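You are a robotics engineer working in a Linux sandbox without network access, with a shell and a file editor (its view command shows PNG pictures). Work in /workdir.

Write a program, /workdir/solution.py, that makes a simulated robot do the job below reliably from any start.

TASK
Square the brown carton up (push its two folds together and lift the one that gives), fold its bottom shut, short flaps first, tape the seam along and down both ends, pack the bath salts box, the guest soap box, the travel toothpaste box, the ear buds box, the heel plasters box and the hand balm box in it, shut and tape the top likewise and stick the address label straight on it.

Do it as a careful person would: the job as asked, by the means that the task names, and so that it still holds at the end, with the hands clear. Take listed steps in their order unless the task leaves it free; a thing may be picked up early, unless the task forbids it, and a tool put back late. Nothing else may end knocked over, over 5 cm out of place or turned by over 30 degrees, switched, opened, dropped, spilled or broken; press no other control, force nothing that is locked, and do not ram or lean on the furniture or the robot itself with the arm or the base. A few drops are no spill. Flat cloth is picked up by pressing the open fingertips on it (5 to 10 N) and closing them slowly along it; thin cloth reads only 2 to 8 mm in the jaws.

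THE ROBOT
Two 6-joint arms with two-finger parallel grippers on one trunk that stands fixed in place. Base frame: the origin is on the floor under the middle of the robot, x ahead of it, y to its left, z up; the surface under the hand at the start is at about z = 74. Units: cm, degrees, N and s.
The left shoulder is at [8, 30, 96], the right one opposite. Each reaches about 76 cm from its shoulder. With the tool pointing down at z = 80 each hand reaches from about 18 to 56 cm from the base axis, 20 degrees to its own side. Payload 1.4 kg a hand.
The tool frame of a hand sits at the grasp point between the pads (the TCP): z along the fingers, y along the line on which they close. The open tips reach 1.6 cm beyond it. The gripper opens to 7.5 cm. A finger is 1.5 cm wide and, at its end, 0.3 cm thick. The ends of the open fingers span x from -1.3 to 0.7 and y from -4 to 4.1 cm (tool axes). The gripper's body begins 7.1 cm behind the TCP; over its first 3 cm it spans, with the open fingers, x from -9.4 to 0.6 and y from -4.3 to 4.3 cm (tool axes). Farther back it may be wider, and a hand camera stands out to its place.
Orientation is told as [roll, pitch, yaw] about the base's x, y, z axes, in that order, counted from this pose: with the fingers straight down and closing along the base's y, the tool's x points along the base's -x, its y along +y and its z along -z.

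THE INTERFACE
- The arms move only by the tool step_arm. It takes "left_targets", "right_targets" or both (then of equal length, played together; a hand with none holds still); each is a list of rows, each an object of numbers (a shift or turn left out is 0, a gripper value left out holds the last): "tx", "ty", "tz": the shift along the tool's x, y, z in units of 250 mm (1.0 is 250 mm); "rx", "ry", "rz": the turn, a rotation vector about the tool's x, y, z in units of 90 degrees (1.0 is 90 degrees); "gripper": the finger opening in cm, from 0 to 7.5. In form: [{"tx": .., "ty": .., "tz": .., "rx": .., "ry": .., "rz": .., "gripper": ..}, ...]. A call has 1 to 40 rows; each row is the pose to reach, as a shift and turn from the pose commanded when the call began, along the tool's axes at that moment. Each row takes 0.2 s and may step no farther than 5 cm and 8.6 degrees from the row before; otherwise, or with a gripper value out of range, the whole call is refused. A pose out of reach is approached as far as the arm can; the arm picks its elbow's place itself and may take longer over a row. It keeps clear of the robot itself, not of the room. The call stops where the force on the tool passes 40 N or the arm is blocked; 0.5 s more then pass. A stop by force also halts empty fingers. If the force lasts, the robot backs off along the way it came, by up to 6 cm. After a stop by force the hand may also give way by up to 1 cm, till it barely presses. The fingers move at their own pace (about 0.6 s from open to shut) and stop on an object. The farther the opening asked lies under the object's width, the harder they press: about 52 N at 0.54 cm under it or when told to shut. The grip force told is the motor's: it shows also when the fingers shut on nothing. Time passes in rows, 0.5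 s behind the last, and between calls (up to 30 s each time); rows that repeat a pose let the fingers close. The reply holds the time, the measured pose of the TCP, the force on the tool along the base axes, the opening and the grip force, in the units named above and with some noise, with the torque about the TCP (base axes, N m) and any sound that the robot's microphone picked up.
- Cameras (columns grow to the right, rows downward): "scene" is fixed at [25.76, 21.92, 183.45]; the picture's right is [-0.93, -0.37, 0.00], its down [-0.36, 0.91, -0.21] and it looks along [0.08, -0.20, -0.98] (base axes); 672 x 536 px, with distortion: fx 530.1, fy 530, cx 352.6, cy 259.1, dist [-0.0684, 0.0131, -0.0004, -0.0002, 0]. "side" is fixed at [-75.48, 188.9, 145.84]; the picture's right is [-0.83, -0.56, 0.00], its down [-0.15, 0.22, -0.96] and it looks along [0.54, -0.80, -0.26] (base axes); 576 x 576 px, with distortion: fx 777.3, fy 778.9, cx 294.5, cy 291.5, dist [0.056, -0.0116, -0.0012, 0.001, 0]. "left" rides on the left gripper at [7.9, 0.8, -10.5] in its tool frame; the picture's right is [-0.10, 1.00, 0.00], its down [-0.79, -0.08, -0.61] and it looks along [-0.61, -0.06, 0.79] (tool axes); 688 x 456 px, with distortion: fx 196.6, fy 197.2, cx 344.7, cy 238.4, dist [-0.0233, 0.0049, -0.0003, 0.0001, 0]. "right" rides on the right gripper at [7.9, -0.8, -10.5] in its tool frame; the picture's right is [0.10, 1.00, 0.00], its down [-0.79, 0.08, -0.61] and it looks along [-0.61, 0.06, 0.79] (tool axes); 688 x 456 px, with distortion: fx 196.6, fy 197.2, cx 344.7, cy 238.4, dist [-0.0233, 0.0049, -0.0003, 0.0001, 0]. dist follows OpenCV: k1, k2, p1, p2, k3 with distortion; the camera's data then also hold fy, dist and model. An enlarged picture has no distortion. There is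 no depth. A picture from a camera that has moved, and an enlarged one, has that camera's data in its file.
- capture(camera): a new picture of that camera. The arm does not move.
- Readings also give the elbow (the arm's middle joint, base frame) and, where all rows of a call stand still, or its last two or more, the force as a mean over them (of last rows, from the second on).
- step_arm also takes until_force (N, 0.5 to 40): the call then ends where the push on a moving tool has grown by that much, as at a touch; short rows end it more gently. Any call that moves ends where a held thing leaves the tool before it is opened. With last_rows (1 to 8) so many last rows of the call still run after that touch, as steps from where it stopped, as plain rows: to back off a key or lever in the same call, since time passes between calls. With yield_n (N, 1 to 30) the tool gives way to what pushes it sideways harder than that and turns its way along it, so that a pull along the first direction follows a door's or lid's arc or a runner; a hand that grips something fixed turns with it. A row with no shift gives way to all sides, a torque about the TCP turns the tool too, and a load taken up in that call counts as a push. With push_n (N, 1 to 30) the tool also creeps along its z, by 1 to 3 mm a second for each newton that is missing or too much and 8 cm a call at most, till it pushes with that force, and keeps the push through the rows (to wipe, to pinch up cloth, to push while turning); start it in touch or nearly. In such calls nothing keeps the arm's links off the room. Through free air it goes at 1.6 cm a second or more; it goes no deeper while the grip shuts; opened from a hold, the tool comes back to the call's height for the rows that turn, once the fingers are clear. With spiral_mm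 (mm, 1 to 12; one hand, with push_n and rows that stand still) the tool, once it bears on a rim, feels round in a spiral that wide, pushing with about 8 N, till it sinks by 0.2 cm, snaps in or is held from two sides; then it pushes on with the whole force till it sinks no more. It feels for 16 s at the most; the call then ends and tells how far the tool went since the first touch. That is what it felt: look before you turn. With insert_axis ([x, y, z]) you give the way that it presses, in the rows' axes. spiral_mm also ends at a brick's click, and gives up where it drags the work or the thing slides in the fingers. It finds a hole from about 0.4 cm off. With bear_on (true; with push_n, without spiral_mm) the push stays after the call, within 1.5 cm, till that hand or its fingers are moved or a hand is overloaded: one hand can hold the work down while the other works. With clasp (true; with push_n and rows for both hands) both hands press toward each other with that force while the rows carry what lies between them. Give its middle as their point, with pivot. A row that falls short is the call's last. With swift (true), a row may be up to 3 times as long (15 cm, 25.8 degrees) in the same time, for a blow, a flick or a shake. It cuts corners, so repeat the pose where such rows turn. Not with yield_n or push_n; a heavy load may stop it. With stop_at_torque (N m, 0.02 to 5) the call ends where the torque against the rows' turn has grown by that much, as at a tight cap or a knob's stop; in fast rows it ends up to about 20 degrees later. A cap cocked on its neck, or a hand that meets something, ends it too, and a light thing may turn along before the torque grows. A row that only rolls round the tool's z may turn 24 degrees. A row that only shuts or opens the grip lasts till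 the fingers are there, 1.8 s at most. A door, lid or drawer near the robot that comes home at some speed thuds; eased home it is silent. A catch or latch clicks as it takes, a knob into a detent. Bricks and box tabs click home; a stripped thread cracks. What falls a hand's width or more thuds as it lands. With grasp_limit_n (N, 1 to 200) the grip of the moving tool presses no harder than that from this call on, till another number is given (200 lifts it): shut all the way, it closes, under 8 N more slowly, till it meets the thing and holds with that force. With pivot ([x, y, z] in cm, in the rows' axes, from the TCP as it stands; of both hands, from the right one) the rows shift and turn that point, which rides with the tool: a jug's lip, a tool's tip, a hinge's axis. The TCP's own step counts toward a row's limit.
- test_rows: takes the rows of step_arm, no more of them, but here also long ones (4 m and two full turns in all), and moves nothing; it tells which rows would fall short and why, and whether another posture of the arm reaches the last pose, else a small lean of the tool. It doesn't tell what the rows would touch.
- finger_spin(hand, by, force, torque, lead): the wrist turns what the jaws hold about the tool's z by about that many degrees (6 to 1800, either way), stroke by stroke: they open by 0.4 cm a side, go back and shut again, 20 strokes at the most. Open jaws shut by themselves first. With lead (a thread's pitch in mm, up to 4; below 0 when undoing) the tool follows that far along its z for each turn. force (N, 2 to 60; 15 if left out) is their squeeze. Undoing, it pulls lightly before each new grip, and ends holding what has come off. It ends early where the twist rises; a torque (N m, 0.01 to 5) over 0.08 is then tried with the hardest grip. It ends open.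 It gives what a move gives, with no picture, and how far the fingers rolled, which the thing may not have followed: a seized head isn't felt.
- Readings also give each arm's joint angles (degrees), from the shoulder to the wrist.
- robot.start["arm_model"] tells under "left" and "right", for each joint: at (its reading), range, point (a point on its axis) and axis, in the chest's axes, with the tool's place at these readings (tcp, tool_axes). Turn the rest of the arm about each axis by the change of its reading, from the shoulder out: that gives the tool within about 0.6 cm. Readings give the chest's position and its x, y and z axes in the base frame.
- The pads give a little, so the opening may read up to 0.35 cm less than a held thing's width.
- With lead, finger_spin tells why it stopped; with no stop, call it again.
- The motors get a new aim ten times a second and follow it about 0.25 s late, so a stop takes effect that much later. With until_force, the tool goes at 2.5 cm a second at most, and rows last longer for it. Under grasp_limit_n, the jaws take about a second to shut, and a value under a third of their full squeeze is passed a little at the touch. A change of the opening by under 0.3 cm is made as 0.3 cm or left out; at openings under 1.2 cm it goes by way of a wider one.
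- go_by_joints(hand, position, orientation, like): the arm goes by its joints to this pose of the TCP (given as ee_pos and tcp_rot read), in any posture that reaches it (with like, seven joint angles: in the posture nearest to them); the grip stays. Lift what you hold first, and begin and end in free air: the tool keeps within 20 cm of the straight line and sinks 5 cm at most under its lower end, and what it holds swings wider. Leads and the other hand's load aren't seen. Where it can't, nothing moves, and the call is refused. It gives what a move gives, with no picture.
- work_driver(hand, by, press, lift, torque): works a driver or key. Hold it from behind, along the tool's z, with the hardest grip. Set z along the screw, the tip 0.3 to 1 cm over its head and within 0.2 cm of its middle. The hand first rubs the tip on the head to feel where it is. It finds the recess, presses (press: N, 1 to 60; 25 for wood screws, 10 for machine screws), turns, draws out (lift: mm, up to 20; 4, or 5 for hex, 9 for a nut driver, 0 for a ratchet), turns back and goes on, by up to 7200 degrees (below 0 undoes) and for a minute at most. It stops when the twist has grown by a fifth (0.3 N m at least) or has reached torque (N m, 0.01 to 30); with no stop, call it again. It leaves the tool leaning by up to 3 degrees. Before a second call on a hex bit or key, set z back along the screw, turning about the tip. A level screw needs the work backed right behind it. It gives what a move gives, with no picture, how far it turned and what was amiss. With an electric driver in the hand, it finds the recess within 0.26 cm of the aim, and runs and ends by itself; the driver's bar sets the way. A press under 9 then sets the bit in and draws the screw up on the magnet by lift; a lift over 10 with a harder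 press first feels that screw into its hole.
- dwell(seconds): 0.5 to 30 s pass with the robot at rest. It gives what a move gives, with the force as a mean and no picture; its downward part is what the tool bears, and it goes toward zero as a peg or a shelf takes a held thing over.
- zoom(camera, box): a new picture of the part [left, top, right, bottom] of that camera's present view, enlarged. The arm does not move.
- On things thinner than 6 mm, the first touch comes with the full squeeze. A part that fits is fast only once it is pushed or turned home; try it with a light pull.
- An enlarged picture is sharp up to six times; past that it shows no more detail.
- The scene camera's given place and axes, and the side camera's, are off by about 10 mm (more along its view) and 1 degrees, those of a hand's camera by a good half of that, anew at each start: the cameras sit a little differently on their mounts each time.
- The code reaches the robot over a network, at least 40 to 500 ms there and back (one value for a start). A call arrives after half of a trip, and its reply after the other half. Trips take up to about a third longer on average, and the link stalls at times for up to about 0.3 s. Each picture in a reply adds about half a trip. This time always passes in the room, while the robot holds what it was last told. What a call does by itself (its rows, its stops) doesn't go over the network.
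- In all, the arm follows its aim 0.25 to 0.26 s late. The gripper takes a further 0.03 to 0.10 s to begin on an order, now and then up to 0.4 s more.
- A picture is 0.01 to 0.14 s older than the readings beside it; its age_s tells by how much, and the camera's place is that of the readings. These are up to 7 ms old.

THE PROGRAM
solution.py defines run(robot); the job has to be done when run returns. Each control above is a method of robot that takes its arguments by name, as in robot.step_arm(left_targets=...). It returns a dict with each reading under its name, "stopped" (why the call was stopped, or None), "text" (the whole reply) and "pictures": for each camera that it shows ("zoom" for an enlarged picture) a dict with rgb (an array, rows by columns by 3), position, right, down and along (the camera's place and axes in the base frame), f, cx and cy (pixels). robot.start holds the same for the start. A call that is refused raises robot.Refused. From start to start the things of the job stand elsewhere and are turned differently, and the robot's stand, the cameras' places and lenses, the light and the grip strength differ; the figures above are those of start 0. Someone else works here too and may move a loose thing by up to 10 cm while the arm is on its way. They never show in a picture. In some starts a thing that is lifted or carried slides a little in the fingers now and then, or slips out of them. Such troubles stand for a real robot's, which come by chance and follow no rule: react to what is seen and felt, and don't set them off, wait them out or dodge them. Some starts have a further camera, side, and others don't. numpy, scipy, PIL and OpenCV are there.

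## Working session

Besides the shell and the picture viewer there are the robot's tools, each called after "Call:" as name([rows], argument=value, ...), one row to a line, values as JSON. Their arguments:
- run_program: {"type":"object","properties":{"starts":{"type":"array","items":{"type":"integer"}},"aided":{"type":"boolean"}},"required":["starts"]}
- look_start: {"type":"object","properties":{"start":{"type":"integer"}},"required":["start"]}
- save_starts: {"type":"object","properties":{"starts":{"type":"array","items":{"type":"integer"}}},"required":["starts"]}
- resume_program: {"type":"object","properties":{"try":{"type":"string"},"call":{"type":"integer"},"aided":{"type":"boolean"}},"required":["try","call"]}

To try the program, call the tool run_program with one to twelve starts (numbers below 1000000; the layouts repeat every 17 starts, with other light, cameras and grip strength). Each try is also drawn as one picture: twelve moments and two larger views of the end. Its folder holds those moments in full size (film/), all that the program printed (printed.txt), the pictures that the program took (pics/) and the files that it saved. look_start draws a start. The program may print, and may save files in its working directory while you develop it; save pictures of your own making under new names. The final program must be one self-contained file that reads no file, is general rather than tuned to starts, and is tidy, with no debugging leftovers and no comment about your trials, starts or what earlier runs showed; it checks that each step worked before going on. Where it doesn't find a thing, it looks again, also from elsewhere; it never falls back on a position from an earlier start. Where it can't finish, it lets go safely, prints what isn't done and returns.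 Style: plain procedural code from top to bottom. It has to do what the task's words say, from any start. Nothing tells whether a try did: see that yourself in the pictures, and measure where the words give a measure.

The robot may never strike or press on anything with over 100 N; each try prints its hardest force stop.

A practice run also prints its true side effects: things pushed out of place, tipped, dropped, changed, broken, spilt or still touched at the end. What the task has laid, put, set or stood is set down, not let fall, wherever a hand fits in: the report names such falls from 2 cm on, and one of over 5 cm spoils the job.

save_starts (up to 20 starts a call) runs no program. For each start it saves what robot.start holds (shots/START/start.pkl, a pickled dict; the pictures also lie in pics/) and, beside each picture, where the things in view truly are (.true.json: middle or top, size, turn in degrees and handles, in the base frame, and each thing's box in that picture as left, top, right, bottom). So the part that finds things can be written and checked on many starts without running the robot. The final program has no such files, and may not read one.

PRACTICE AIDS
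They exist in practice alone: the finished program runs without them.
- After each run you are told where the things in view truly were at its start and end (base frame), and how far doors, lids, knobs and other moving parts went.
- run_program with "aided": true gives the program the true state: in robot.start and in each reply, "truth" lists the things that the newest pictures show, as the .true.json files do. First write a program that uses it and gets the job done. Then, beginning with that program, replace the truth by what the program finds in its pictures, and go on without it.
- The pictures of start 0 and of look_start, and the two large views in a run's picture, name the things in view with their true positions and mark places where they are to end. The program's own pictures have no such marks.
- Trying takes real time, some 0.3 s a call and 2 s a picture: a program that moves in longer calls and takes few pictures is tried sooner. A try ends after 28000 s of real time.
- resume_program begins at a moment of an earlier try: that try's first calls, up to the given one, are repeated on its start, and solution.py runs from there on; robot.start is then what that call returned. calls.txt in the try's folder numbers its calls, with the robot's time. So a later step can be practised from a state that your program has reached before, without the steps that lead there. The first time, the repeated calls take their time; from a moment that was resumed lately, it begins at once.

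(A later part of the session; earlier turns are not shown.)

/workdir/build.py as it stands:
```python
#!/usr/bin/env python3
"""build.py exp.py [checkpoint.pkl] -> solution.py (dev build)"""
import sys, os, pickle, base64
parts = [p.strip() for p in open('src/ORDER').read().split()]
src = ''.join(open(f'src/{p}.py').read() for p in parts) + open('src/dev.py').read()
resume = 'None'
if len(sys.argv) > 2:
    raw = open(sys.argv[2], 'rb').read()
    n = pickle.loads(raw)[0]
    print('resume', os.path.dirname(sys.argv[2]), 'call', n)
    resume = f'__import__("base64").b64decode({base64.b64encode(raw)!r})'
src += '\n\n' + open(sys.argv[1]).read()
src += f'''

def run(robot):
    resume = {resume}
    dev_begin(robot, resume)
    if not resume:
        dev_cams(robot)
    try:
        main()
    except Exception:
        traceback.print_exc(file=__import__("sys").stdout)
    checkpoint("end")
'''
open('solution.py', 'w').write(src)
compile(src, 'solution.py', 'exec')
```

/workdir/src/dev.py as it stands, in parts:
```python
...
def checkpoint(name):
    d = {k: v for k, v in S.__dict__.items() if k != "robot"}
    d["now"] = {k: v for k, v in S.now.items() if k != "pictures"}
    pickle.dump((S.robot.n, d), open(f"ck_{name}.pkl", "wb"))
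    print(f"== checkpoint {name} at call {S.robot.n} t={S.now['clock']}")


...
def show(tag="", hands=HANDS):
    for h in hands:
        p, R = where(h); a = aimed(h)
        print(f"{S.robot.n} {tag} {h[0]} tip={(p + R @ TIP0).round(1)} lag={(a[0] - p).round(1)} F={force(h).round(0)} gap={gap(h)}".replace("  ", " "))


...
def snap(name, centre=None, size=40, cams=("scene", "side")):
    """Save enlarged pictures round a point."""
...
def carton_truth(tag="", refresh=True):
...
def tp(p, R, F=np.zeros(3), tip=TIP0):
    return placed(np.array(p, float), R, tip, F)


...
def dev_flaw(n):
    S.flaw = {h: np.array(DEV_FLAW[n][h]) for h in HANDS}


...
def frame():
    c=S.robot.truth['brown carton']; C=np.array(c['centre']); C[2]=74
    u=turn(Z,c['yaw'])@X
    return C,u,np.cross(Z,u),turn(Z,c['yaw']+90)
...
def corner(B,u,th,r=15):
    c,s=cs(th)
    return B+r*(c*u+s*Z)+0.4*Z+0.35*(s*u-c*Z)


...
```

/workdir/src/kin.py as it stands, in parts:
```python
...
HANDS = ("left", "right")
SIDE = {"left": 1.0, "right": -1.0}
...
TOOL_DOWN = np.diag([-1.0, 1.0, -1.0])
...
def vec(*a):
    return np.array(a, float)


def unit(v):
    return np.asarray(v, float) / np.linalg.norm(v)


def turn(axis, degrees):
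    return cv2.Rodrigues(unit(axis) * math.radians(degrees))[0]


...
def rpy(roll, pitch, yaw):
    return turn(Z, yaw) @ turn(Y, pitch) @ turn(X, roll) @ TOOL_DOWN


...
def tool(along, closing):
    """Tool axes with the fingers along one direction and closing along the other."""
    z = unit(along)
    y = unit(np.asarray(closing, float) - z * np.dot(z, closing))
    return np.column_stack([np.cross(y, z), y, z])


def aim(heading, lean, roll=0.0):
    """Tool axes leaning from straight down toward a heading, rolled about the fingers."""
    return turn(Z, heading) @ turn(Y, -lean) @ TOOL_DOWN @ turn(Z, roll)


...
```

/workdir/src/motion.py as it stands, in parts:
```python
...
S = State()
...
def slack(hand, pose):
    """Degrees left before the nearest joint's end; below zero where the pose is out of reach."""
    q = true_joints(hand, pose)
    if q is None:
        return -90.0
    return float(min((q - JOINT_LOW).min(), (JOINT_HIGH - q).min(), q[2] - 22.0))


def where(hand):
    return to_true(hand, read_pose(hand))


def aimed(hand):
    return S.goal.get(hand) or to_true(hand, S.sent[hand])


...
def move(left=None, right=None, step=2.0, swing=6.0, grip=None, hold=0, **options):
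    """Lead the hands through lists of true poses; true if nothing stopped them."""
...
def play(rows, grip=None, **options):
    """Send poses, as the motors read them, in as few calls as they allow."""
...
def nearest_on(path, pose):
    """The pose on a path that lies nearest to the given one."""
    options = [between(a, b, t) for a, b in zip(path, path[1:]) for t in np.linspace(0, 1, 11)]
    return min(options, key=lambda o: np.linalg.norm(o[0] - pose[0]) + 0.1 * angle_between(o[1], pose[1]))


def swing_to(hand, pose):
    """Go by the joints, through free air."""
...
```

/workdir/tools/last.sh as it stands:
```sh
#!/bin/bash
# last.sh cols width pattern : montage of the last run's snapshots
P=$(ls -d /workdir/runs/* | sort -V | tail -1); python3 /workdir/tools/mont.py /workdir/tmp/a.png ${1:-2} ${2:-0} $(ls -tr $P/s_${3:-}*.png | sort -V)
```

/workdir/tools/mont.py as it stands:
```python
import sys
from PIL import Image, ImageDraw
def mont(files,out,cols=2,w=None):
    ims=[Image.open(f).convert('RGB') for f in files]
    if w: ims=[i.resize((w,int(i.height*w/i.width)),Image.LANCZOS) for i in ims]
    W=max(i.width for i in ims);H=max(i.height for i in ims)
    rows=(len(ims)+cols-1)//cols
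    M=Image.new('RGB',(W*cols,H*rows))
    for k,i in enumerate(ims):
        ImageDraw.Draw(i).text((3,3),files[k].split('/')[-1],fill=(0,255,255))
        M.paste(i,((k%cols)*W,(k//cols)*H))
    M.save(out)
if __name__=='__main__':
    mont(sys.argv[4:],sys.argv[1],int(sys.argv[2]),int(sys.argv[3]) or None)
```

View /workdir/tmp/a.png

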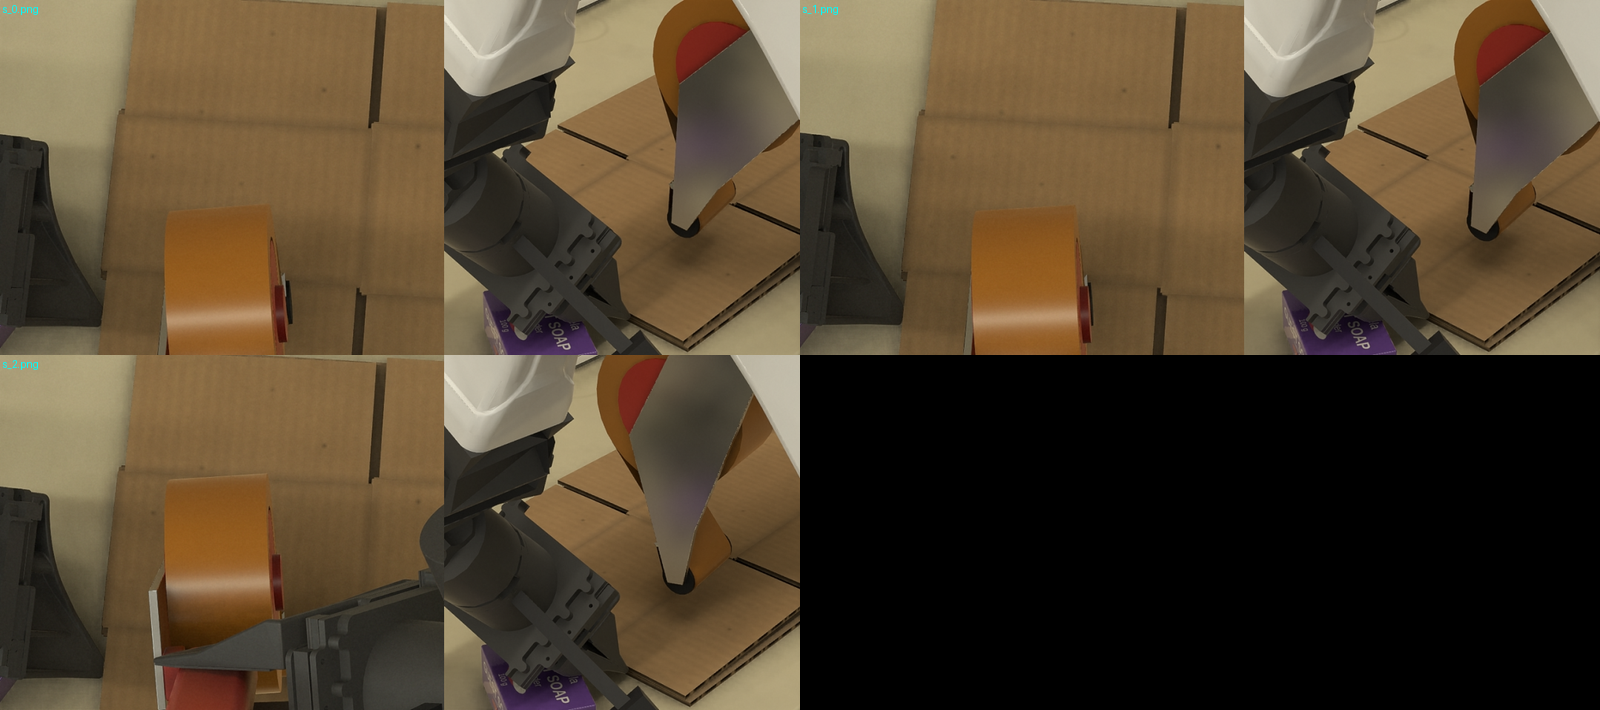

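```bash
cd /workdir && cat > tools/ik_tape.py <<'EOF'
exec(open('/workdir/tools/common.py').read())
S.flaw={h:np.zeros(18) for h in HANDS}
ROLLER = vec(14.17, -5.05, 0)
def cs(th): return math.cos(math.radians(th)), math.sin(math.radians(th))
def gun_axes(s, beta):
    c, n = cs(beta)
    gx = -(n * s + c * Z); gy = -c * s + n * Z
    return np.column_stack([gx, gy, np.cross(gx, gy)])
def sl(C,psi,top,L,rev,b0,b1,hand='right'):
    s=turn(Z,psi)@X; gp=vec(-6,-1.7,-0.6); gR=aim(0,L,180*rev); m=99
    for a,h,b in ((-12.2,-5,b0),(-12.2,1.2,b0),(0,1.2,(b0+b1)/2),(12.2,1.2,b1),(12.2,-5,b1)):
        G=gun_axes(s,b); r=vec(C[0],C[1],top+h)+a*s
        m=min(m,slack(hand,(r+G@(gp-ROLLER),G@gR)))
    return m
for b0,b1 in ((40,50),(10,50)):
 for top in (92,84.5):
  for L,rev in ((0,0),(20,0),(40,0),(-20,0),(0,1),(20,1)):
    out=[]
    for C in ((32,-5),(40,-5),(48,-5),(40,-15),(40,5)):
        v=[(sl(C,p,top,L,rev,b0,b1),p) for p in range(0,360,5)]
        ok=[p for m,p in v if m>5]
        out.append(f"{C}:{max(v)[0]:.0f}@{max(v)[1]}[{ok[0] if ok else ''}-{ok[-1] if ok else ''}]")
    print(b0,b1,top,L,rev,' '.join(out))
EOF
python3 tools/ik_tape.py
```

```text
40 50 92 0 0 (32, -5):-22@190[-] (40, -5):-22@190[-] (48, -5):-22@190[-] (40, -15):-22@170[-] (40, 5):-22@205[-]
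40 50 92 20 0 (32, -5):-2@195[-] (40, -5):14@195[190-200] (48, -5):18@190[185-200] (40, -15):11@180[180-180] (40, 5):18@205[200-215]
40 50 92 40 0 (32, -5):6@200[200-200] (40, -5):23@200[190-200] (48, -5):26@200[185-205] (40, -15):4@180[-] (40, 5):26@215[200-220]
40 50 92 -20 0 (32, -5):-26@125[-] (40, -5):-18@100[-] (48, -5):-11@80[-] (40, -15):-25@100[-] (40, 5):-11@95[-]
40 50 92 0 1 (32, -5):21@115[85-170] (40, -5):30@115[90-165] (48, -5):40@115[95-180] (40, -15):23@95[65-150] (40, 5):40@130[110-195]
40 50 92 20 1 (32, -5):30@155[115-190] (40, -5):41@150[110-195] (48, -5):49@145[115-195] (40, -15):34@140[95-170] (40, 5):47@160[125-210]
40 50 84.5 0 0 (32, -5):-22@135[-] (40, -5):-22@60[-] (48, -5):-22@190[-] (40, -15):-22@120[-] (40, 5):-22@205[-]
40 50 84.5 20 0 (32, -5):2@200[-] (40, -5):11@200[200-200] (48, -5):12@195[190-200] (40, -15):-0@185[-] (40, 5):12@210[205-215]
40 50 84.5 40 0 (32, -5):-11@200[-] (40, -5):15@205[200-210] (48, -5):23@205[195-215] (40, -15):1@185[-] (40, 5):23@220[210-230]
40 50 84.5 -20 0 (32, -5):-46@145[-] (40, -5):-32@130[-] (48, -5):-21@105[-] (40, -15):-43@125[-] (40, 5):-22@120[-]
40 50 84.5 0 1 (32, -5):14@105[85-150] (40, -5):18@95[85-150] (48, -5):23@95[90-150] (40, -15):15@80[65-130] (40, 5):23@110[105-165]
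40 50 84.5 20 1 (32, -5):21@135[110-175] (40, -5):31@135[105-170] (48, -5):46@140[110-195] (40, -15):22@115[90-155] (40, 5):46@155[125-210]
10 50 92 0 0 (32, -5):-52@195[-] (40, -5):-52@190[-] (48, -5):-52@190[-] (40, -15):-52@50[-] (40, 5):-52@200[-]
10 50 92 20 0 (32, -5):-2@195[-] (40, -5):2@185[-] (48, -5):-10@170[-] (40, -15):2@175[-] (40, 5):-10@185[-]
10 50 92 40 0 (32, -5):-14@195[-] (40, -5):-18@175[-] (48, -5):-20@160[-] (40, -15):-7@175[-] (40, 5):-20@175[-]
10 50 92 -20 0 (32, -5):-44@95[-] (40, -5):-36@80[-] (48, -5):-29@70[-] (40, -15):-41@75[-] (40, 5):-29@85[-]
10 50 92 0 1 (32, -5):32@140[85-170] (40, -5):38@125[90-165] (48, -5):42@120[95-180] (40, -15):33@120[65-150] (40, 5):42@135[110-195]
10 50 92 20 1 (32, -5):30@155[115-190] (40, -5):41@150[110-180] (48, -5):46@140[115-160] (40, -15):34@140[95-170] (40, 5):46@155[125-175]
10 50 84.5 0 0 (32, -5):-52@165[-] (40, -5):-52@60[-] (48, -5):-52@190[-] (40, -15):-52@50[-] (40, 5):-52@200[-]
10 50 84.5 20 0 (32, -5):2@200[-] (40, -5):-10@190[-] (48, -5):-4@175[-] (40, -15):-0@185[-] (40, 5):-4@190[-]
10 50 84.5 40 0 (32, -5):-11@200[-] (40, -5):-3@190[-] (48, -5):-10@170[-] (40, -15):1@185[-] (40, 5):-11@185[-]
10 50 84.5 -20 0 (32, -5):-49@150[-] (40, -5):-48@150[-] (48, -5):-38@80[-] (40, -15):-50@130[-] (40, 5):-39@95[-]
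10 50 84.5 0 1 (32, -5):15@135[85-150] (40, -5):25@120[85-150] (48, -5):30@115[90-150] (40, -15):17@110[65-130] (40, 5):30@130[105-165]
10 50 84.5 20 1 (32, -5):30@155[110-175] (40, -5):38@145[105-170] (48, -5):46@140[110-170] (40, -15):31@135[90-155] (40, 5):46@155[125-185]
```

```bash
cd /workdir && cat >> src/dev.py <<'EOF'
def box_truth(refresh=True, tag=None):
    """centre and axes (e1 to the right wall, e2 to the front wall, e3 to the top) of the squared carton"""
    if refresh:
        S.robot.truth = {}
        for c in list(S.cams) + (list(HANDS) if refresh == 2 else []): S.robot.capture(camera=c)
    T = S.robot.truth; A = []; B = []
    W = {'left': vec(-11.17, 0, 0), 'right': vec(11.17, 0, 0), 'front': vec(0, 7.67, 0), 'back': vec(0, -7.67, 0)}
    if 'brown carton' in T: A.append(W['front']); B.append(T['brown carton']['centre'])
    if 'brown carton inside' in T: A.append(vec(0, 0, -4.5)); B.append(T['brown carton inside']['top'])
    for w, p in W.items():
        if f'brown carton {w} wall' in T: A.append(p); B.append(T[f'brown carton {w} wall']['centre'])
        for e, s in (('top', 1), ('bottom', -1)):
            t = T.get(f'brown carton {w} {e} flap')
            if t: A.append(p + s * (4.7 if w in ('left', 'right') else 5.05) * Z); B.append(t['pivot'])
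    A = np.array(A); B = np.array(B)
    R = Rotation.align_vectors(B - B.mean(0), A - A.mean(0))[0].as_matrix()
    O = B.mean(0) - R @ A.mean(0)
    if tag is not None:
        print(f"{S.robot.n} B {tag} O={O.round(1)} e1={R[:,0].round(2)} e3={R[:,2].round(2)} err={abs(A @ R.T + O - B).max():.1f} " +
              " ".join("".join(w[0] for w in k.split()[2:]) + f"={t['now']:.0f}" for k, t in sorted(T.items()) if 'now' in t))
    return O, R
EOF
cat > exp/e14.py <<'EOF'
def square():
    C,u,v,G=frame(); A0=C-11*u
    zl=0.2
    RL=G@rpy(-38,-8,0); RR=G@rpy(-12,-20,0)
    A=A0; B=A+22*u
    swing_to('left',tp(A-1.5*u+8*Z,RL)); swing_to('right',tp(B+16.5*u+8*Z,RR))
    move([tp(A-1.5*u+3*Z,RL)],[tp(B+16.5*u+3*Z,RR)])
    move([tp(A-1*u+zl*Z,RL,-3*Z),tp(A+zl*Z,RL,6*u-2*Z)],[tp(B+16*u+0.5*Z,RR,-3*Z),tp(B+15*u+0.7*Z,RR,-6*u)],step=0.7,hold=1)
    L=[];Rr=[]
    for th,F in ((0,10),(9,12),(9,22),(15,18),(25,12),(35,8),(50,6),(65,5),(80,4),(95,3),(105,3)):
        A=A0+7.5*(1-cs(min(th,90))[0])*u; B=A+22*u
        D=B+15*(cs(th)[0]*u+cs(th)[1]*Z)+0.7*Z-min(1.3,th/30)*Z+0.35*cs(th)[1]*u
        d=unit(A-D)
        if th>30: RR=G@rpy(-12+th/6,-30,0)
        L.append(tp(A+zl*Z,RL,-F*d*[1,1,0]-2*Z+(th>30)*2*u)); Rr.append(tp(D,RR,F*d))
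    move(L[:5],Rr[:5],step=0.8); carton_truth('25')
    move(L[5:],Rr[5:],step=1.2); carton_truth('105'); show()
    move([tp(A+zl*Z,RL)],[tp(D,RR,-1.5*u-4*Z)])
    RT=G@rpy(-30,-25,0)
    top=lambda th: B+15*(cs(th)[0]*u+cs(th)[1]*Z)+0.7*Z-7*u
    move([tp(A+zl*Z+8*unit(Z-u),RL),tp(A-9*u+19*Z,RT),tp(top(105)+3*Z,RT)]); carton_truth('alone')
    move([tp(top(105),RT),tp(top(105),RT,-8*Z)],step=1); carton_truth('both')
    move([tp(top(115),RT,-8*Z-1*u)],[tp(corner(B,u,115,14),RR,-2*u-2*Z)],step=1); carton_truth('115')
    move(right=[tp(corner(B,u,115,14)+10*u+3*Z,RR)]); carton_truth('left only')
    checkpoint('press')
    move([tp(top(t),RT,-6*Z) for t in (120,130,138)],step=1,hold=3); carton_truth('138'); show()
    snap('a',B,60)
    move([tp(top(t)+(138-t)*0.02*Z,RT,-(t-85)/10*Z) for t in (130,120,110,100,90)]+[tp(top(90)+4*Z,RT)],step=1,hold=3); carton_truth('free')
def clasp_pose(O,a,e,side,F,out=0,half=11.35,ang=38):
    """a: from the left wall to the right wall; e: the way the fingers lean"""
    inward=a*side
    z=cs(ang)[0]*inward+cs(ang)[1]*e
    R=tool(z,np.cross(a,e))
    if (R@X)@inward>0: R=R@turn(Z,180)
    if FLIP: R=R@turn(Z,180)
    return tp(O-inward*(half+out),R,F*inward)
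def tip(h0,h1):
    global FLIP
    O,K=box_truth(tag='before'); a=K[:,0]*np.sign(-K[1,0]); a=unit(a*[1,1,0]); f=np.cross(Z,a)
    O[2]=74+h0
    e=lambda t: cs(t)[0]*f-cs(t)[1]*Z
    def P(side,t,z,F,out=0): return clasp_pose(vec(O[0],O[1],z),a,e(t),side,F,out)
    for FLIP in (0,1):
        print(FLIP,[round(slack(h,P(SIDE[h],t,z,0))) for h in HANDS for t,z in ((0,74+h0),(0,90),(45,90),(90,90),(90,74+h1))])
    FLIP=1
    for h in HANDS:
        p=P(SIDE[h],0,O[2]+8,0,6); swing_to(h,p)
    play({h:[S.sent[h]]*3 for h in HANDS},{'left':6,'right':6})
    def both(seq,**k): move(*[[P(SIDE[h],*s) for s in seq] for h in HANDS],**k)
    both([(0,O[2],0,3),(0,O[2],0,0.5)]); both([(0,O[2],7)],step=0.7,hold=2); box_truth(tag='clasped'); show()
    snap('b',O,60)
    both([(0,90,7),(45,90,7),(90,90,7)],step=1.5,swing=4,hold=1); box_truth(tag='turned'); show()
    both([(90,74+h1-0.5,7)],step=1,hold=2); box_truth(tag='down')
    both([(90,74+h1-0.3,0),(90,74+h1,0,5)],step=1); box_truth(tag='free')
    snap('c',O,60)
def main():
    dev_flaw(5)
    play({h:[S.sent[h]]*4 for h in HANDS},{'left':0,'right':0})
    square()
    checkpoint('square')
    p,R=where('left'); move([(p+vec(-10,20,0),R)])
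    tip(7.85,12.6)
    checkpoint('stand')
EOF
python3 build.py exp/e14.py
```

```text
(no output)
```

Call:
run_program(starts=[5], aided=true)

```text
start 5: the program ran to its end; ended at 17 s after 7 calls; force stops 1, the hardest at 41 N; side effects: parcel right is still touched; parcel left is still touched; picture: runs/021_start5/film.png
truly, at the start (base frame, cm): brown carton middle [50.3, 3.5, 74.2], turned -90.0 degrees; bath salts box middle [52.3, 31.6, 76.0], turned -140.0 degrees; brown carton inside top [45.8, 3.5, 81.8], turned -90.0 degrees; guest soap box middle [43.6, 20.6, 75.5], turned 149.0 degrees; travel toothpaste box middle [70.2, 3.2, 75.4], turned -93.0 degrees; ear buds box middle [60.4, -30.4, 75.9], turned 28.0 degrees; heel plasters box middle [54.5, 46.1, 75.2], turned -149.0 degrees; hand balm box middle [46.7, -31.2, 76.0], turned -75.0 degrees; address label middle [69.8, 25.5, 81.5], turned -74.0 degrees; brown carton back bottom flap middle [41.3, -11.5, 75.1], turned to 0.0 degrees (shut 90.0, open 0.0); brown carton right bottom flap middle [41.7, -15.0, 74.4], turned to -0.0 degrees (shut 90.0, open 0.0); brown carton back wall middle [50.2, -11.5, 75.1], turned to 178.0 degrees (shut 90.0, open 0.0); brown carton front bottom flap middle [41.4, 3.5, 74.2], turned to 0.0 degrees (shut 90.0, open 0.0); brown carton left bottom flap middle [41.8, 7.0, 74.8], turned to 0.0 degrees (shut 90.0, open 0.0); brown carton left wall middle [50.3, 7.0, 74.8], turned to 2.0 degrees (shut 90.0, open 0.0); brown carton back top flap middle [59.1, -11.5, 75.1], turned to 0.0 degrees (shut 90.0, open 0.0)
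truly, at the end (base frame, cm): brown carton middle [50.8, 1.1, 74.5], turned -94.0 degrees; bath salts box middle [52.3, 31.6, 76.0], turned -140.0 degrees; brown carton inside top [46.5, 1.5, 82.2], turned -94.0 degrees; guest soap box middle [43.6, 20.6, 75.5], turned 149.0 degrees; travel toothpaste box middle [70.2, 3.2, 75.4], turned -93.0 degrees; ear buds box middle [60.4, -30.4, 75.9], turned 28.0 degrees; heel plasters box middle [54.5, 46.1, 75.2], turned -149.0 degrees; hand balm box middle [46.7, -31.2, 76.0], turned -75.0 degrees; address label middle [69.8, 25.5, 81.5], turned -74.0 degrees; brown carton left wall middle [51.5, 9.6, 81.5], turned to 67.9 degrees (shut 90.0, open 0.0); brown carton right wall middle [50.0, -12.7, 81.8], turned to 67.9 degrees (shut 90.0, open 0.0); brown carton left bottom flap middle [43.0, 10.1, 81.6], turned to 0.0 degrees (shut 90.0, open 0.0); brown carton right bottom flap middle [41.5, -12.1, 81.9], turned to -0.0 degrees (shut 90.0, open 0.0); brown carton left top flap middle [60.0, 9.0, 81.4], turned to 0.0 degrees (shut 90.0, open 0.0); brown carton back wall middle [50.7, -4.2, 88.9], turned to 112.1 degrees (shut 90.0, open 0.0); brown carton back bottom flap middle [41.8, -3.6, 89.0], turned to 0.0 degrees (shut 90.0, open 0.0)
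truly, parts that move: brown carton back bottom flap turns from 90 (shut) to 0 (open) degrees: 0 at the start, 0 to 0 on the way, 0 at the end; brown carton right bottom flap turns from 90 (shut) to 0 (open) degrees: -0 at the start, -0 to -0 on the way, -0 at the end; brown carton back wall turns from 90 (shut) to 0 (open) degrees: 178 at the start, 111.6 to 178 on the way, 112.1 at the end; brown carton front bottom flap turns from 90 (shut) to 0 (open) degrees: 0 at the start, 0 to 0.2 on the way, 0.2 at the end; brown carton left bottom flap turns from 90 (shut) to 0 (open) degrees: 0 at the start, 0 to 0 on the way, 0 at the end; brown carton left wall turns from 90 (shut) to 0 (open) degrees: 2 at the start, 2 to 68.4 on the way, 67.9 at the end; brown carton back top flap turns from 90 (shut) to 0 (open) degrees: 0 at the start, 0 to 0 on the way, 0 at the end; brown carton left top flap turns from 90 (shut) to 0 (open) degrees: 0 at the start, 0 to 0 on the way, 0 at the end
   T 25 C [50.4, 3.5, 74.4] yaw -92.0 tilt 1 bbf=0 bw=165 fbf=0 lbf=0 ltf=0 lw=15 rbf=-0
  [call 7 step_arm: stopped in row 15 (left hand): the force on the tool passed its limit at 41 N (the readings are from after the]
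   T 105 C [50.8, 1.0, 74.5] yaw -94.0 tilt 1 bbf=0 bw=112 fbf=0 lbf=0 ltf=0 lw=68 rbf=-0
Traceback (most recent call last):
  File "solution.py", line 602, in run
    main()
    ~~~~^^
  File "solution.py", line 589, in main
    square()
    ~~~~~~^^
  File "solution.py", line 547, in square
    move(L[5:],Rr[5:],step=1.2); carton_truth('105'); show()
                                                      ~~~~^^
  File "solution.py", line 370, in show
    p, R = where(h); a = aimed(h)
                         ~~~~~^^^
  File "solution.py", line 206, in aimed
    return S.goal.get(hand) or to_true(hand, S.sent[hand])
                               ~~~~~~~^^^^^^^^^^^^^^^^^^^^
  File "solution.py", line 162, in to_true
    p, R = forward(hand, inverse(hand, *pose, stretch=True) + flaw[:6])
                         ~~~~~~~^^^^^^^^^^^^^^^^^^^^^^^^^^^
TypeError: inverse() got multiple values for argument 'stretch'
== checkpoint end at call 7 t=17.4
```

```bash
cd /workdir && tools/last.sh 2 800; head -14 runs/021*/printed.txt
```

```text
   T 25 C [50.4, 3.5, 74.4] yaw -92.0 tilt 1 bbf=0 bw=165 fbf=0 lbf=0 ltf=0 lw=15 rbf=-0
  [call 7 step_arm: stopped in row 15 (left hand): the force on the tool passed its limit at 41 N (the readings are from after the]
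   T 105 C [50.8, 1.0, 74.5] yaw -94.0 tilt 1 bbf=0 bw=112 fbf=0 lbf=0 ltf=0 lw=68 rbf=-0
Traceback (most recent call last):
  File "solution.py", line 602, in run
    main()
    ~~~~^^
  File "solution.py", line 589, in main
    square()
    ~~~~~~^^
  File "solution.py", line 547, in square
    move(L[5:],Rr[5:],step=1.2); carton_truth('105'); show()
                                                      ~~~~^^
  File "solution.py", line 370, in showls: cannot access '/workdir/runs/021_start5/s_*.png': No such file or directory
Traceback (most recent call last):
  File "/workdir/tools/mont.py", line 14, in <module>
    mont(sys.argv[4:],sys.argv[1],int(sys.argv[2]),int(sys.argv[3]) or None)
    ~~~~^^^^^^^^^^^^^^^^^^^^^^^^^^^^^^^^^^^^^^^^^^^^^^^^^^^^^^^^^^^^^^^^^^^^
  File "/workdir/tools/mont.py", line 6, in mont
    W=max(i.width for i in ims);H=max(i.height for i in ims)
ValueError: max() iterable argument is empty
```

View /workdir/tmp/a.png

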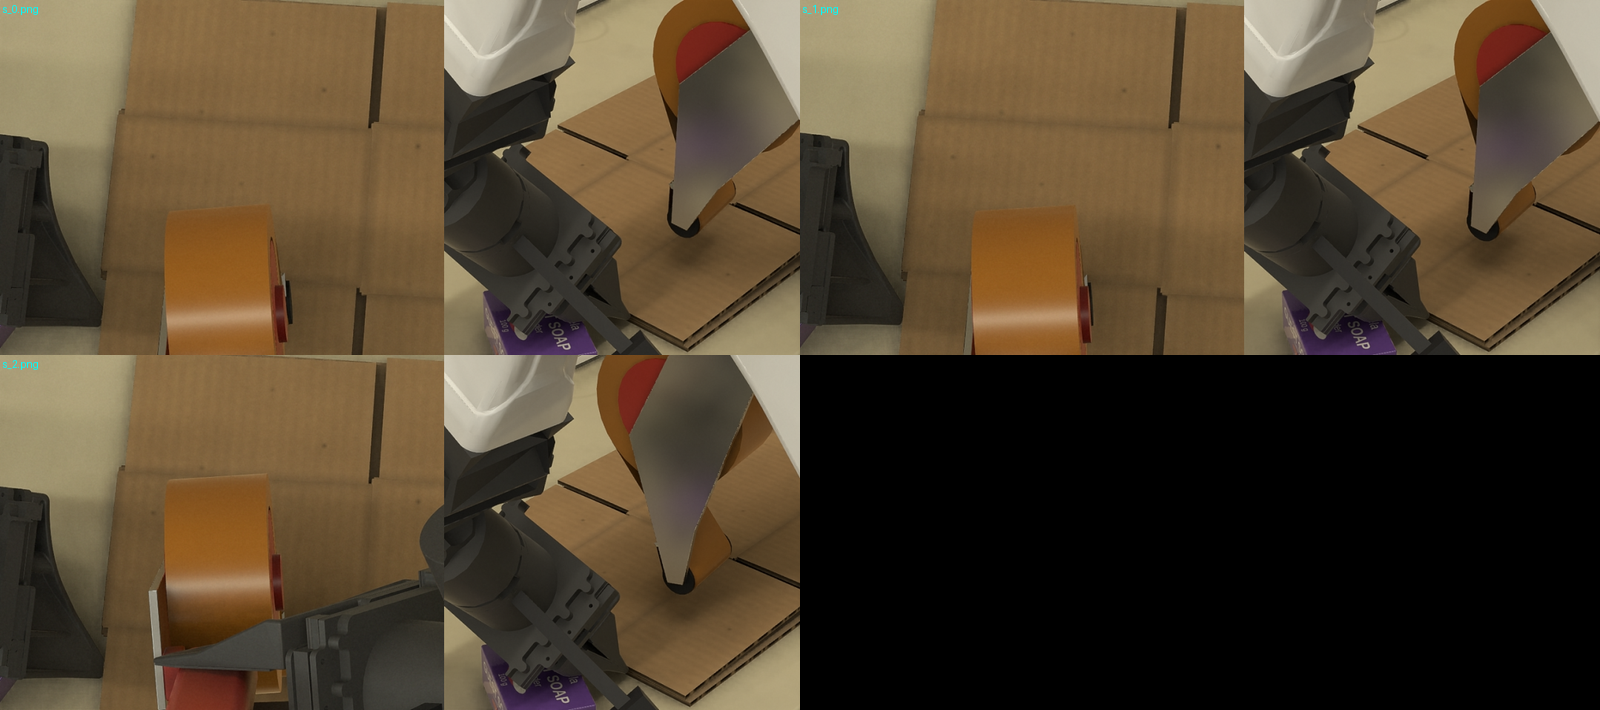

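```bash
cd /workdir && sed -i 's/    options = \[between(a, b, t) for a, b in zip/    options = [between(a, b, t)[:2] for a, b in zip/' src/motion.py && python3 - <<'EOF'
s=open('exp/e14.py').read()
a=s.index("    L=[];Rr=[]"); b=s.index("    move([tp(A+zl*Z,RL)],[tp(D,RR,-1.5")
s=s[:a]+'''    L=[];Rr=[]
    for th,F,sh,zl in ((0,10,0,.2),(9,12,0,.2),(9,22,0,.2),(15,18,0,.2),(25,12,0,.2),(35,8,0,.2),(50,6,0,.2),(65,5,0,.3),(85,3,0,.9),(90,3,7.5,.9),(105,3,7.5,.9)):
        A=A0+sh*u; B=A+22*u
        D=B+15*(cs(th)[0]*u+cs(th)[1]*Z)+0.7*Z-min(1.3,th/30)*Z+0.35*cs(th)[1]*u
        d=unit(A-D)
        if th>30: RR=G@rpy(-12+th/6,-30,0)
        L.append(tp(A+zl*Z-0.35*cs(th)[1]*u,RL,-F*d*[1,1,0]-2*Z*(th<60))); Rr.append(tp(D,RR,F*d))
    move(L[:5],Rr[:5],step=0.8); carton_truth('25')
    move(L[5:],Rr[5:],step=1.2); carton_truth('105'); show()
'''+s[b:]
open('exp/e14.py','w').write(s)
EOF
python3 build.py exp/e14.py
```

```text
(no output)
```

Call:
run_program(starts=[5], aided=true)

```text
start 5: the program ran to its end; ended at 44 s after 21 calls; force stops 0; side effects: none; picture: runs/022_start5/film.png
truly, at the start (base frame, cm): brown carton middle [50.3, 3.5, 74.2], turned -90.0 degrees; bath salts box middle [52.3, 31.6, 76.0], turned -140.0 degrees; brown carton inside top [45.8, 3.5, 81.8], turned -90.0 degrees; guest soap box middle [43.6, 20.6, 75.5], turned 149.0 degrees; travel toothpaste box middle [70.2, 3.2, 75.4], turned -93.0 degrees; ear buds box middle [60.4, -30.4, 75.9], turned 28.0 degrees; heel plasters box middle [54.5, 46.1, 75.2], turned -149.0 degrees; hand balm box middle [46.7, -31.2, 76.0], turned -75.0 degrees; address label middle [69.8, 25.5, 81.5], turned -74.0 degrees; brown carton back bottom flap middle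 [41.3, -11.5, 75.1], turned to 0.0 degrees (shut 90.0, open 0.0); brown carton right bottom flap middle [41.7, -15.0, 74.4], turned to -0.0 degrees (shut 90.0, open 0.0); brown carton back wall middle [50.2, -11.5, 75.1], turned to 178.0 degrees (shut 90.0, open 0.0); brown carton front bottom flap middle [41.4, 3.5, 74.2], turned to 0.0 degrees (shut 90.0, open 0.0); brown carton left bottom flap middle [41.8, 7.0, 74.8], turned to 0.0 degrees (shut 90.0, open 0.0); brown carton left wall middle [50.3, 7.0, 74.8], turned to 2.0 degrees (shut 90.0, open 0.0); brown carton back top flap middle [59.1, -11.5, 75.1], turned to 0.0 degrees (shut 90.0, open 0.0)
truly, at the end (base frame, cm): brown carton middle [49.8, 15.7, 74.2], turned -96.0 degrees; bath salts box middle [52.3, 31.6, 76.0], turned -140.0 degrees; brown carton inside top [45.3, 16.2, 81.8], turned -96.0 degrees; guest soap box middle [42.3, 30.0, 75.5], turned 176.0 degrees; travel toothpaste box middle [70.2, 3.2, 75.4], turned -93.0 degrees; ear buds box middle [60.4, -30.4, 75.9], turned 28.0 degrees; heel plasters box middle [54.5, 46.1, 75.2], turned -149.0 degrees; hand balm box middle [46.7, -31.2, 76.0], turned -75.0 degrees; address label middle [69.8, 25.5, 81.5], turned -74.0 degrees; brown carton left wall middle [50.2, 20.0, 77.7], turned to 25.0 degrees (shut 90.0, open 0.0); brown carton left bottom flap middle [41.7, 20.8, 77.7], turned to 0.5 degrees (shut 90.0, open 0.0); brown carton left top flap middle [58.6, 19.1, 77.7], turned to 1.1 degrees (shut 90.0, open 0.0); brown carton right wall middle [48.0, -2.1, 77.4], turned to 25.0 degrees (shut 90.0, open 0.0); brown carton front bottom flap middle [40.9, 16.6, 74.2], turned to 0.1 degrees (shut 90.0, open 0.0); brown carton front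 top flap middle [58.6, 14.9, 74.2], turned to 0.1 degrees (shut 90.0, open 0.0); brown carton right top flap middle [56.5, -2.9, 77.4], turned to 0.0 degrees (shut 90.0, open 0.0)
truly, parts that move: brown carton back bottom flap turns from 90 (shut) to 0 (open) degrees: 0 at the start, 0 to 0 on the way, 0 at the end; brown carton right bottom flap turns from 90 (shut) to 0 (open) degrees: -0 at the start, -0 to -0 on the way, 0 at the end; brown carton back wall turns from 90 (shut) to 0 (open) degrees: 178 at the start, 75.9 to 178 on the way, 155 at the end; brown carton front bottom flap turns from 90 (shut) to 0 (open) degrees: 0 at the start, 0 to 0.1 on the way, 0.1 at the end; brown carton left bottom flap turns from 90 (shut) to 0 (open) degrees: 0 at the start, 0 to 0.5 on the way, 0.5 at the end; brown carton left wall turns from 90 (shut) to 0 (open) degrees: 2 at the start, 2 to 104.1 on the way, 25 at the end; brown carton back top flap turns from 90 (shut) to 0 (open) degrees: 0 at the start, 0 to 0 on the way, 0 at the end; brown carton left top flap turns from 90 (shut) to 0 (open) degrees: 0 at the start, 0 to 1.1 on the way, 1.1 at the end
   T 25 C [50.3, 3.6, 74.2] yaw -92.0 tilt 0 bbf=0 bw=162 fbf=0 lbf=0 ltf=0 lw=18 rbf=-0
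   T 105 C [49.9, -3.6, 74.7] yaw -92.0 tilt 3 bbf=0 bw=76 fbf=0 lbf=0 ltf=1 lw=104 rbf=-0
7 l tip=[49.9 7.4 74.9] lag=[ 0.4 -0.1 -0. ] F=[-6. 4. 0.] gap=0.0
7 r tip=[ 49.3 -12.4 87.3] lag=[0.9 0.9 0.6] F=[-1. -4. 1.] gap=0.0
   T alone C [50.6, 4.7, 74.2] yaw -95.0 tilt 0 bbf=0 btf=0 bw=110 lbf=-0 ltf=1 lw=70 rbf=0
   T both C [50.6, 4.7, 74.2] yaw -95.0 tilt 0 bbf=0 btf=0 bw=110 fbf=0 lbf=-0 lw=70 rbf=0
   T 115 C [49.8, 13.8, 74.2] yaw -96.0 tilt 0 bbf=0 btf=0 bw=138 fbf=0 ftf=0 lw=42 rbf=0
   T left only C [49.8, 13.8, 74.2] yaw -96.0 tilt 0 bbf=0 btf=0 bw=139 fbf=0 ftf=0 lw=41 rbf=0
== checkpoint press at call 12 t=30.3
   T 138 C [49.8, 15.7, 74.2] yaw -96.0 tilt 0 bbf=0 btf=0 bw=155 fbf=0 ftf=0 lw=25 rbf=0
13 l tip=[48.3 4.1 81.4] lag=[ 1.9 -0.8 3.2] F=[ 4. -4. 0.] gap=0.0
13 r tip=[ 50.6 -19.3 89.9] lag=[-0.3 -0.1 0.3] F=[5. 2. 0.] gap=0.0
   T free C [49.8, 15.7, 74.2] yaw -96.0 tilt 0 bbf=0 btf=0 bw=155 ftf=0 lw=25 rbf=0
== checkpoint square at call 16 t=39.0
19 B before O=[49.2  9.7 78.1] e1=[-0.1  -0.93 -0.34] e3=[ 0.99 -0.12  0.04] err=6.0 bbf=0 bw=155 fbf=0 lbf=0 lw=25 rbf=0 rtf=0
0 [-19, -6, 9, 1, 8, -16, -4, 48, 43, 43]
1 [-2, 8, 24, 2, 7, -11, 1, 6, -6, -6]
Traceback (most recent call last):
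  File "solution.py", line 602, in run
    main()
    ~~~~^^
  File "solution.py", line 592, in main
    tip(7.85,12.6)
    ~~~^^^^^^^^^^^
  File "solution.py", line 577, in tip
    p=P(SIDE[h],0,O[2]+8,0,6); swing_to(h,p)
                               ~~~~~~~~^^^^^
  File "solution.py", line 286, in swing_to
    S.now = S.robot.go_by_joints(hand=hand, position=[float(a) for a in p],
            ~~~~~~~~~~~~~~~~~~~~^^^^^^^^^^^^^^^^^^^^^^^^^^^^^^^^^^^^^^^^^^^
  File "solution.py", line 338, in call
    r = f(**k)
Refused: it found no way there; nothing moved
== checkpoint end at call 21 t=43.6
```

```bash
cd /workdir && cat > tools/ik_clasp.py <<'EOF'
exec(open('/workdir/tools/common.py').read())
S.flaw={h:np.zeros(18) for h in HANDS}
TIP0=vec(-0.3,0,1.6)
def cs(th): return math.cos(math.radians(th)), math.sin(math.radians(th))
def pose(O,a,e,side,ang,flip):
    inward=a*side
    R=tool(cs(ang)[0]*inward+cs(ang)[1]*e,np.cross(a,e))
    if ((R@X)@inward>0)!=flip: R=R@turn(Z,180)
    return O-inward*11.35-R@TIP0,R
for C in ((32,-8),(42,-8),(50,-5),(50,-15),(48,5)):
  for yaw in (-105,-90,-70,-55):
    a=turn(Z,yaw)@X; f=np.cross(Z,a); out=[]
    for h in HANDS:
        best=[]
        for ang in (20,30,40,50):
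            for t0 in range(-60,61,10):
                for flip in (0,1):
                    m=min(slack(h,pose(vec(*C,74+12.6*cs(t)[1]+7.85*cs(t)[0]+1),a,cs(t+t0)[0]*f-cs(t+t0)[1]*Z,SIDE[h],ang,flip)) for t in (0,22,45,67,90))
                    best.append((round(m),ang,t0,flip))
        best.sort(reverse=True); out.append(best[:2])
    print(C,yaw,*out)
EOF
python3 tools/ik_clasp.py
```

```text
(32, -8) -105 [(19, 30, 30, 1), (18, 20, 30, 1)] [(15, 20, 60, 1), (12, 20, 50, 1)]
(32, -8) -90 [(14, 30, 60, 0), (13, 50, 40, 0)] [(14, 30, 30, 1), (12, 30, 20, 1)]
(32, -8) -70 [(21, 50, 60, 0), (21, 50, 50, 0)] [(6, 40, 10, 1), (5, 50, 10, 1)]
(32, -8) -55 [(34, 50, 50, 0), (34, 50, 40, 0)] [(-2, 50, 10, 1), (-9, 40, 10, 1)]
(42, -8) -105 [(15, 20, 10, 1), (12, 30, 10, 1)] [(20, 30, 40, 1), (17, 20, 50, 1)]
(42, -8) -90 [(19, 30, 40, 0), (13, 40, 30, 0)] [(12, 40, 20, 1), (11, 30, 20, 1)]
(42, -8) -70 [(29, 50, 40, 0), (28, 50, 50, 0)] [(-4, 40, 0, 1), (-7, 50, 10, 1)]
(42, -8) -55 [(39, 50, 40, 0), (37, 50, 30, 0)] [(-23, 50, 0, 0), (-44, 50, -10, 1)]
(50, -5) -105 [(3, 20, -10, 1), (2, 40, 0, 1)] [(13, 20, 40, 0), (12, 30, 40, 0)]
(50, -5) -90 [(15, 20, 30, 0), (14, 40, 20, 1)] [(13, 30, 10, 1), (11, 20, 10, 1)]
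(50, -5) -70 [(28, 40, 40, 0), (27, 50, 30, 0)] [(-15, 50, -10, 1), (-28, 50, -10, 0)]
(50, -5) -55 [(39, 50, 30, 0), (36, 50, 40, 0)] [(-43, 50, -40, 0), (-50, 50, -30, 0)]
(50, -15) -105 [(16, 20, -10, 1), (8, 30, -10, 1)] [(16, 30, 20, 1), (12, 20, 20, 1)]
(50, -15) -90 [(18, 20, 30, 0), (14, 30, 20, 0)] [(2, 30, 0, 1), (-1, 50, 10, 1)]
(50, -15) -70 [(34, 50, 30, 0), (31, 40, 40, 0)] [(-38, 50, -10, 0), (-41, 50, -20, 1)]
(50, -15) -55 [(43, 40, 40, 0), (42, 50, 30, 0)] [(-90, 50, 60, 1), (-90, 50, 60, 0)]
(48, 5) -105 [(-2, 40, 0, 1), (-5, 50, 0, 1)] [(26, 40, 40, 0), (22, 50, 30, 0)]
(48, 5) -90 [(11, 20, 10, 1), (9, 30, 10, 1)] [(15, 20, 30, 0), (13, 30, 20, 1)]
(48, 5) -70 [(18, 30, 50, 0), (17, 40, 40, 0)] [(-4, 30, -10, 1), (-8, 40, -10, 1)]
(48, 5) -55 [(24, 50, 50, 0), (21, 50, 40, 0)] [(-23, 50, -30, 1), (-31, 50, -20, 0)]
```

```bash
cd /workdir && cat > exp/e15.py <<'EOF'
def square():
    C,u,v,G=frame(); A0=C-11*u
    zl=0.2
    RL=G@rpy(-30,-8,0)
    RRf=lambda tilt,lean: G@turn(X,tilt)@turn(Y,-lean)@TOOL_DOWN@turn(Z,-90)
    RR=RRf(15,10); print(RR@X)
    BACK=vec(-1.3,0,1.6)
    A=A0; B=A+22*u
    swing_to('left',tp(A-1.5*u+8*Z,RL)); swing_to('right',tp(B+16.5*u+8*Z,RR,tip=BACK))
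    move([tp(A-1.5*u+3*Z,RL)],[tp(B+16.5*u+3*Z,RR,tip=BACK)])
    move([tp(A-1*u+zl*Z,RL,-3*Z),tp(A+zl*Z,RL,6*u-2*Z)],[tp(B+16.5*u+0.2*Z,RR,-2*Z,BACK),tp(B+15*u+0.3*Z,RR,-6*u,BACK)],step=0.7,hold=1); show()
    for th,F,sh,zl,tilt,Fz in ((0,10,0,.2,15,0),(9,12,0,.2,15,0),(9,22,0,.2,15,0),(15,18,0,.2,15,0),(25,12,0,.2,15,0),(35,8,0,.2,13,0),(50,6,0,.2,10,0),(65,5,0,.3,5,0),(85,4,0,.9,0,0),(90,4,7.5,.9,0,0),(105,4,7.5,.6,-5,2),(120,2,7.5,.6,-8,6)):
        A=A0+sh*u; B=A+22*u
        deep=min(1.5,0.6+th/40)
        K=B+15*(cs(th)[0]*u+cs(th)[1]*Z)+0.9*Z+0.35*cs(th)[1]*u
        RR=RRf(tilt,10+min(th,70)*0.3)
        if th>60: RL=G@rpy(-30-(th-60)/3,-8,0)
        d=unit(A-K); c=BACK+deep*vec(-0.7,0,-1)
        L=tp(A+zl*Z-0.35*cs(th)[1]*u,RL,-F*d*[1,1,0]-2*Z*(th<60)); R_=tp(K,RR,F*d-Fz*Z,c)
        move([L],[R_],step=1); carton_truth(f'{th} {slack("right",R_):.0f} {(aimed("right")[0]-where("right")[0]).round(1)}')
    snap('a',B,50)
    checkpoint('press')
    move([tp(A+zl*Z+14*unit(Z-u),RL)]); carton_truth('alone')
    for th,Fz in ((130,7),(138,6),(125,4),(110,2),(95,1),(85,0)):
        K=B+15*(cs(th)[0]*u+cs(th)[1]*Z)+0.6*Z+0.35*cs(th)[1]*u
        move(right=[tp(K,RR,-Fz*Z,c)],step=1,hold=1); carton_truth(th)
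    move(right=[tp(K+5*u+3*Z,RR,tip=c)]); carton_truth('free')
def main():
    dev_flaw(5)
    play({h:[S.sent[h]]*4 for h in HANDS},{'left':0,'right':0})
    square()
EOF
python3 build.py exp/e15.py
```

```text
(no output)
```

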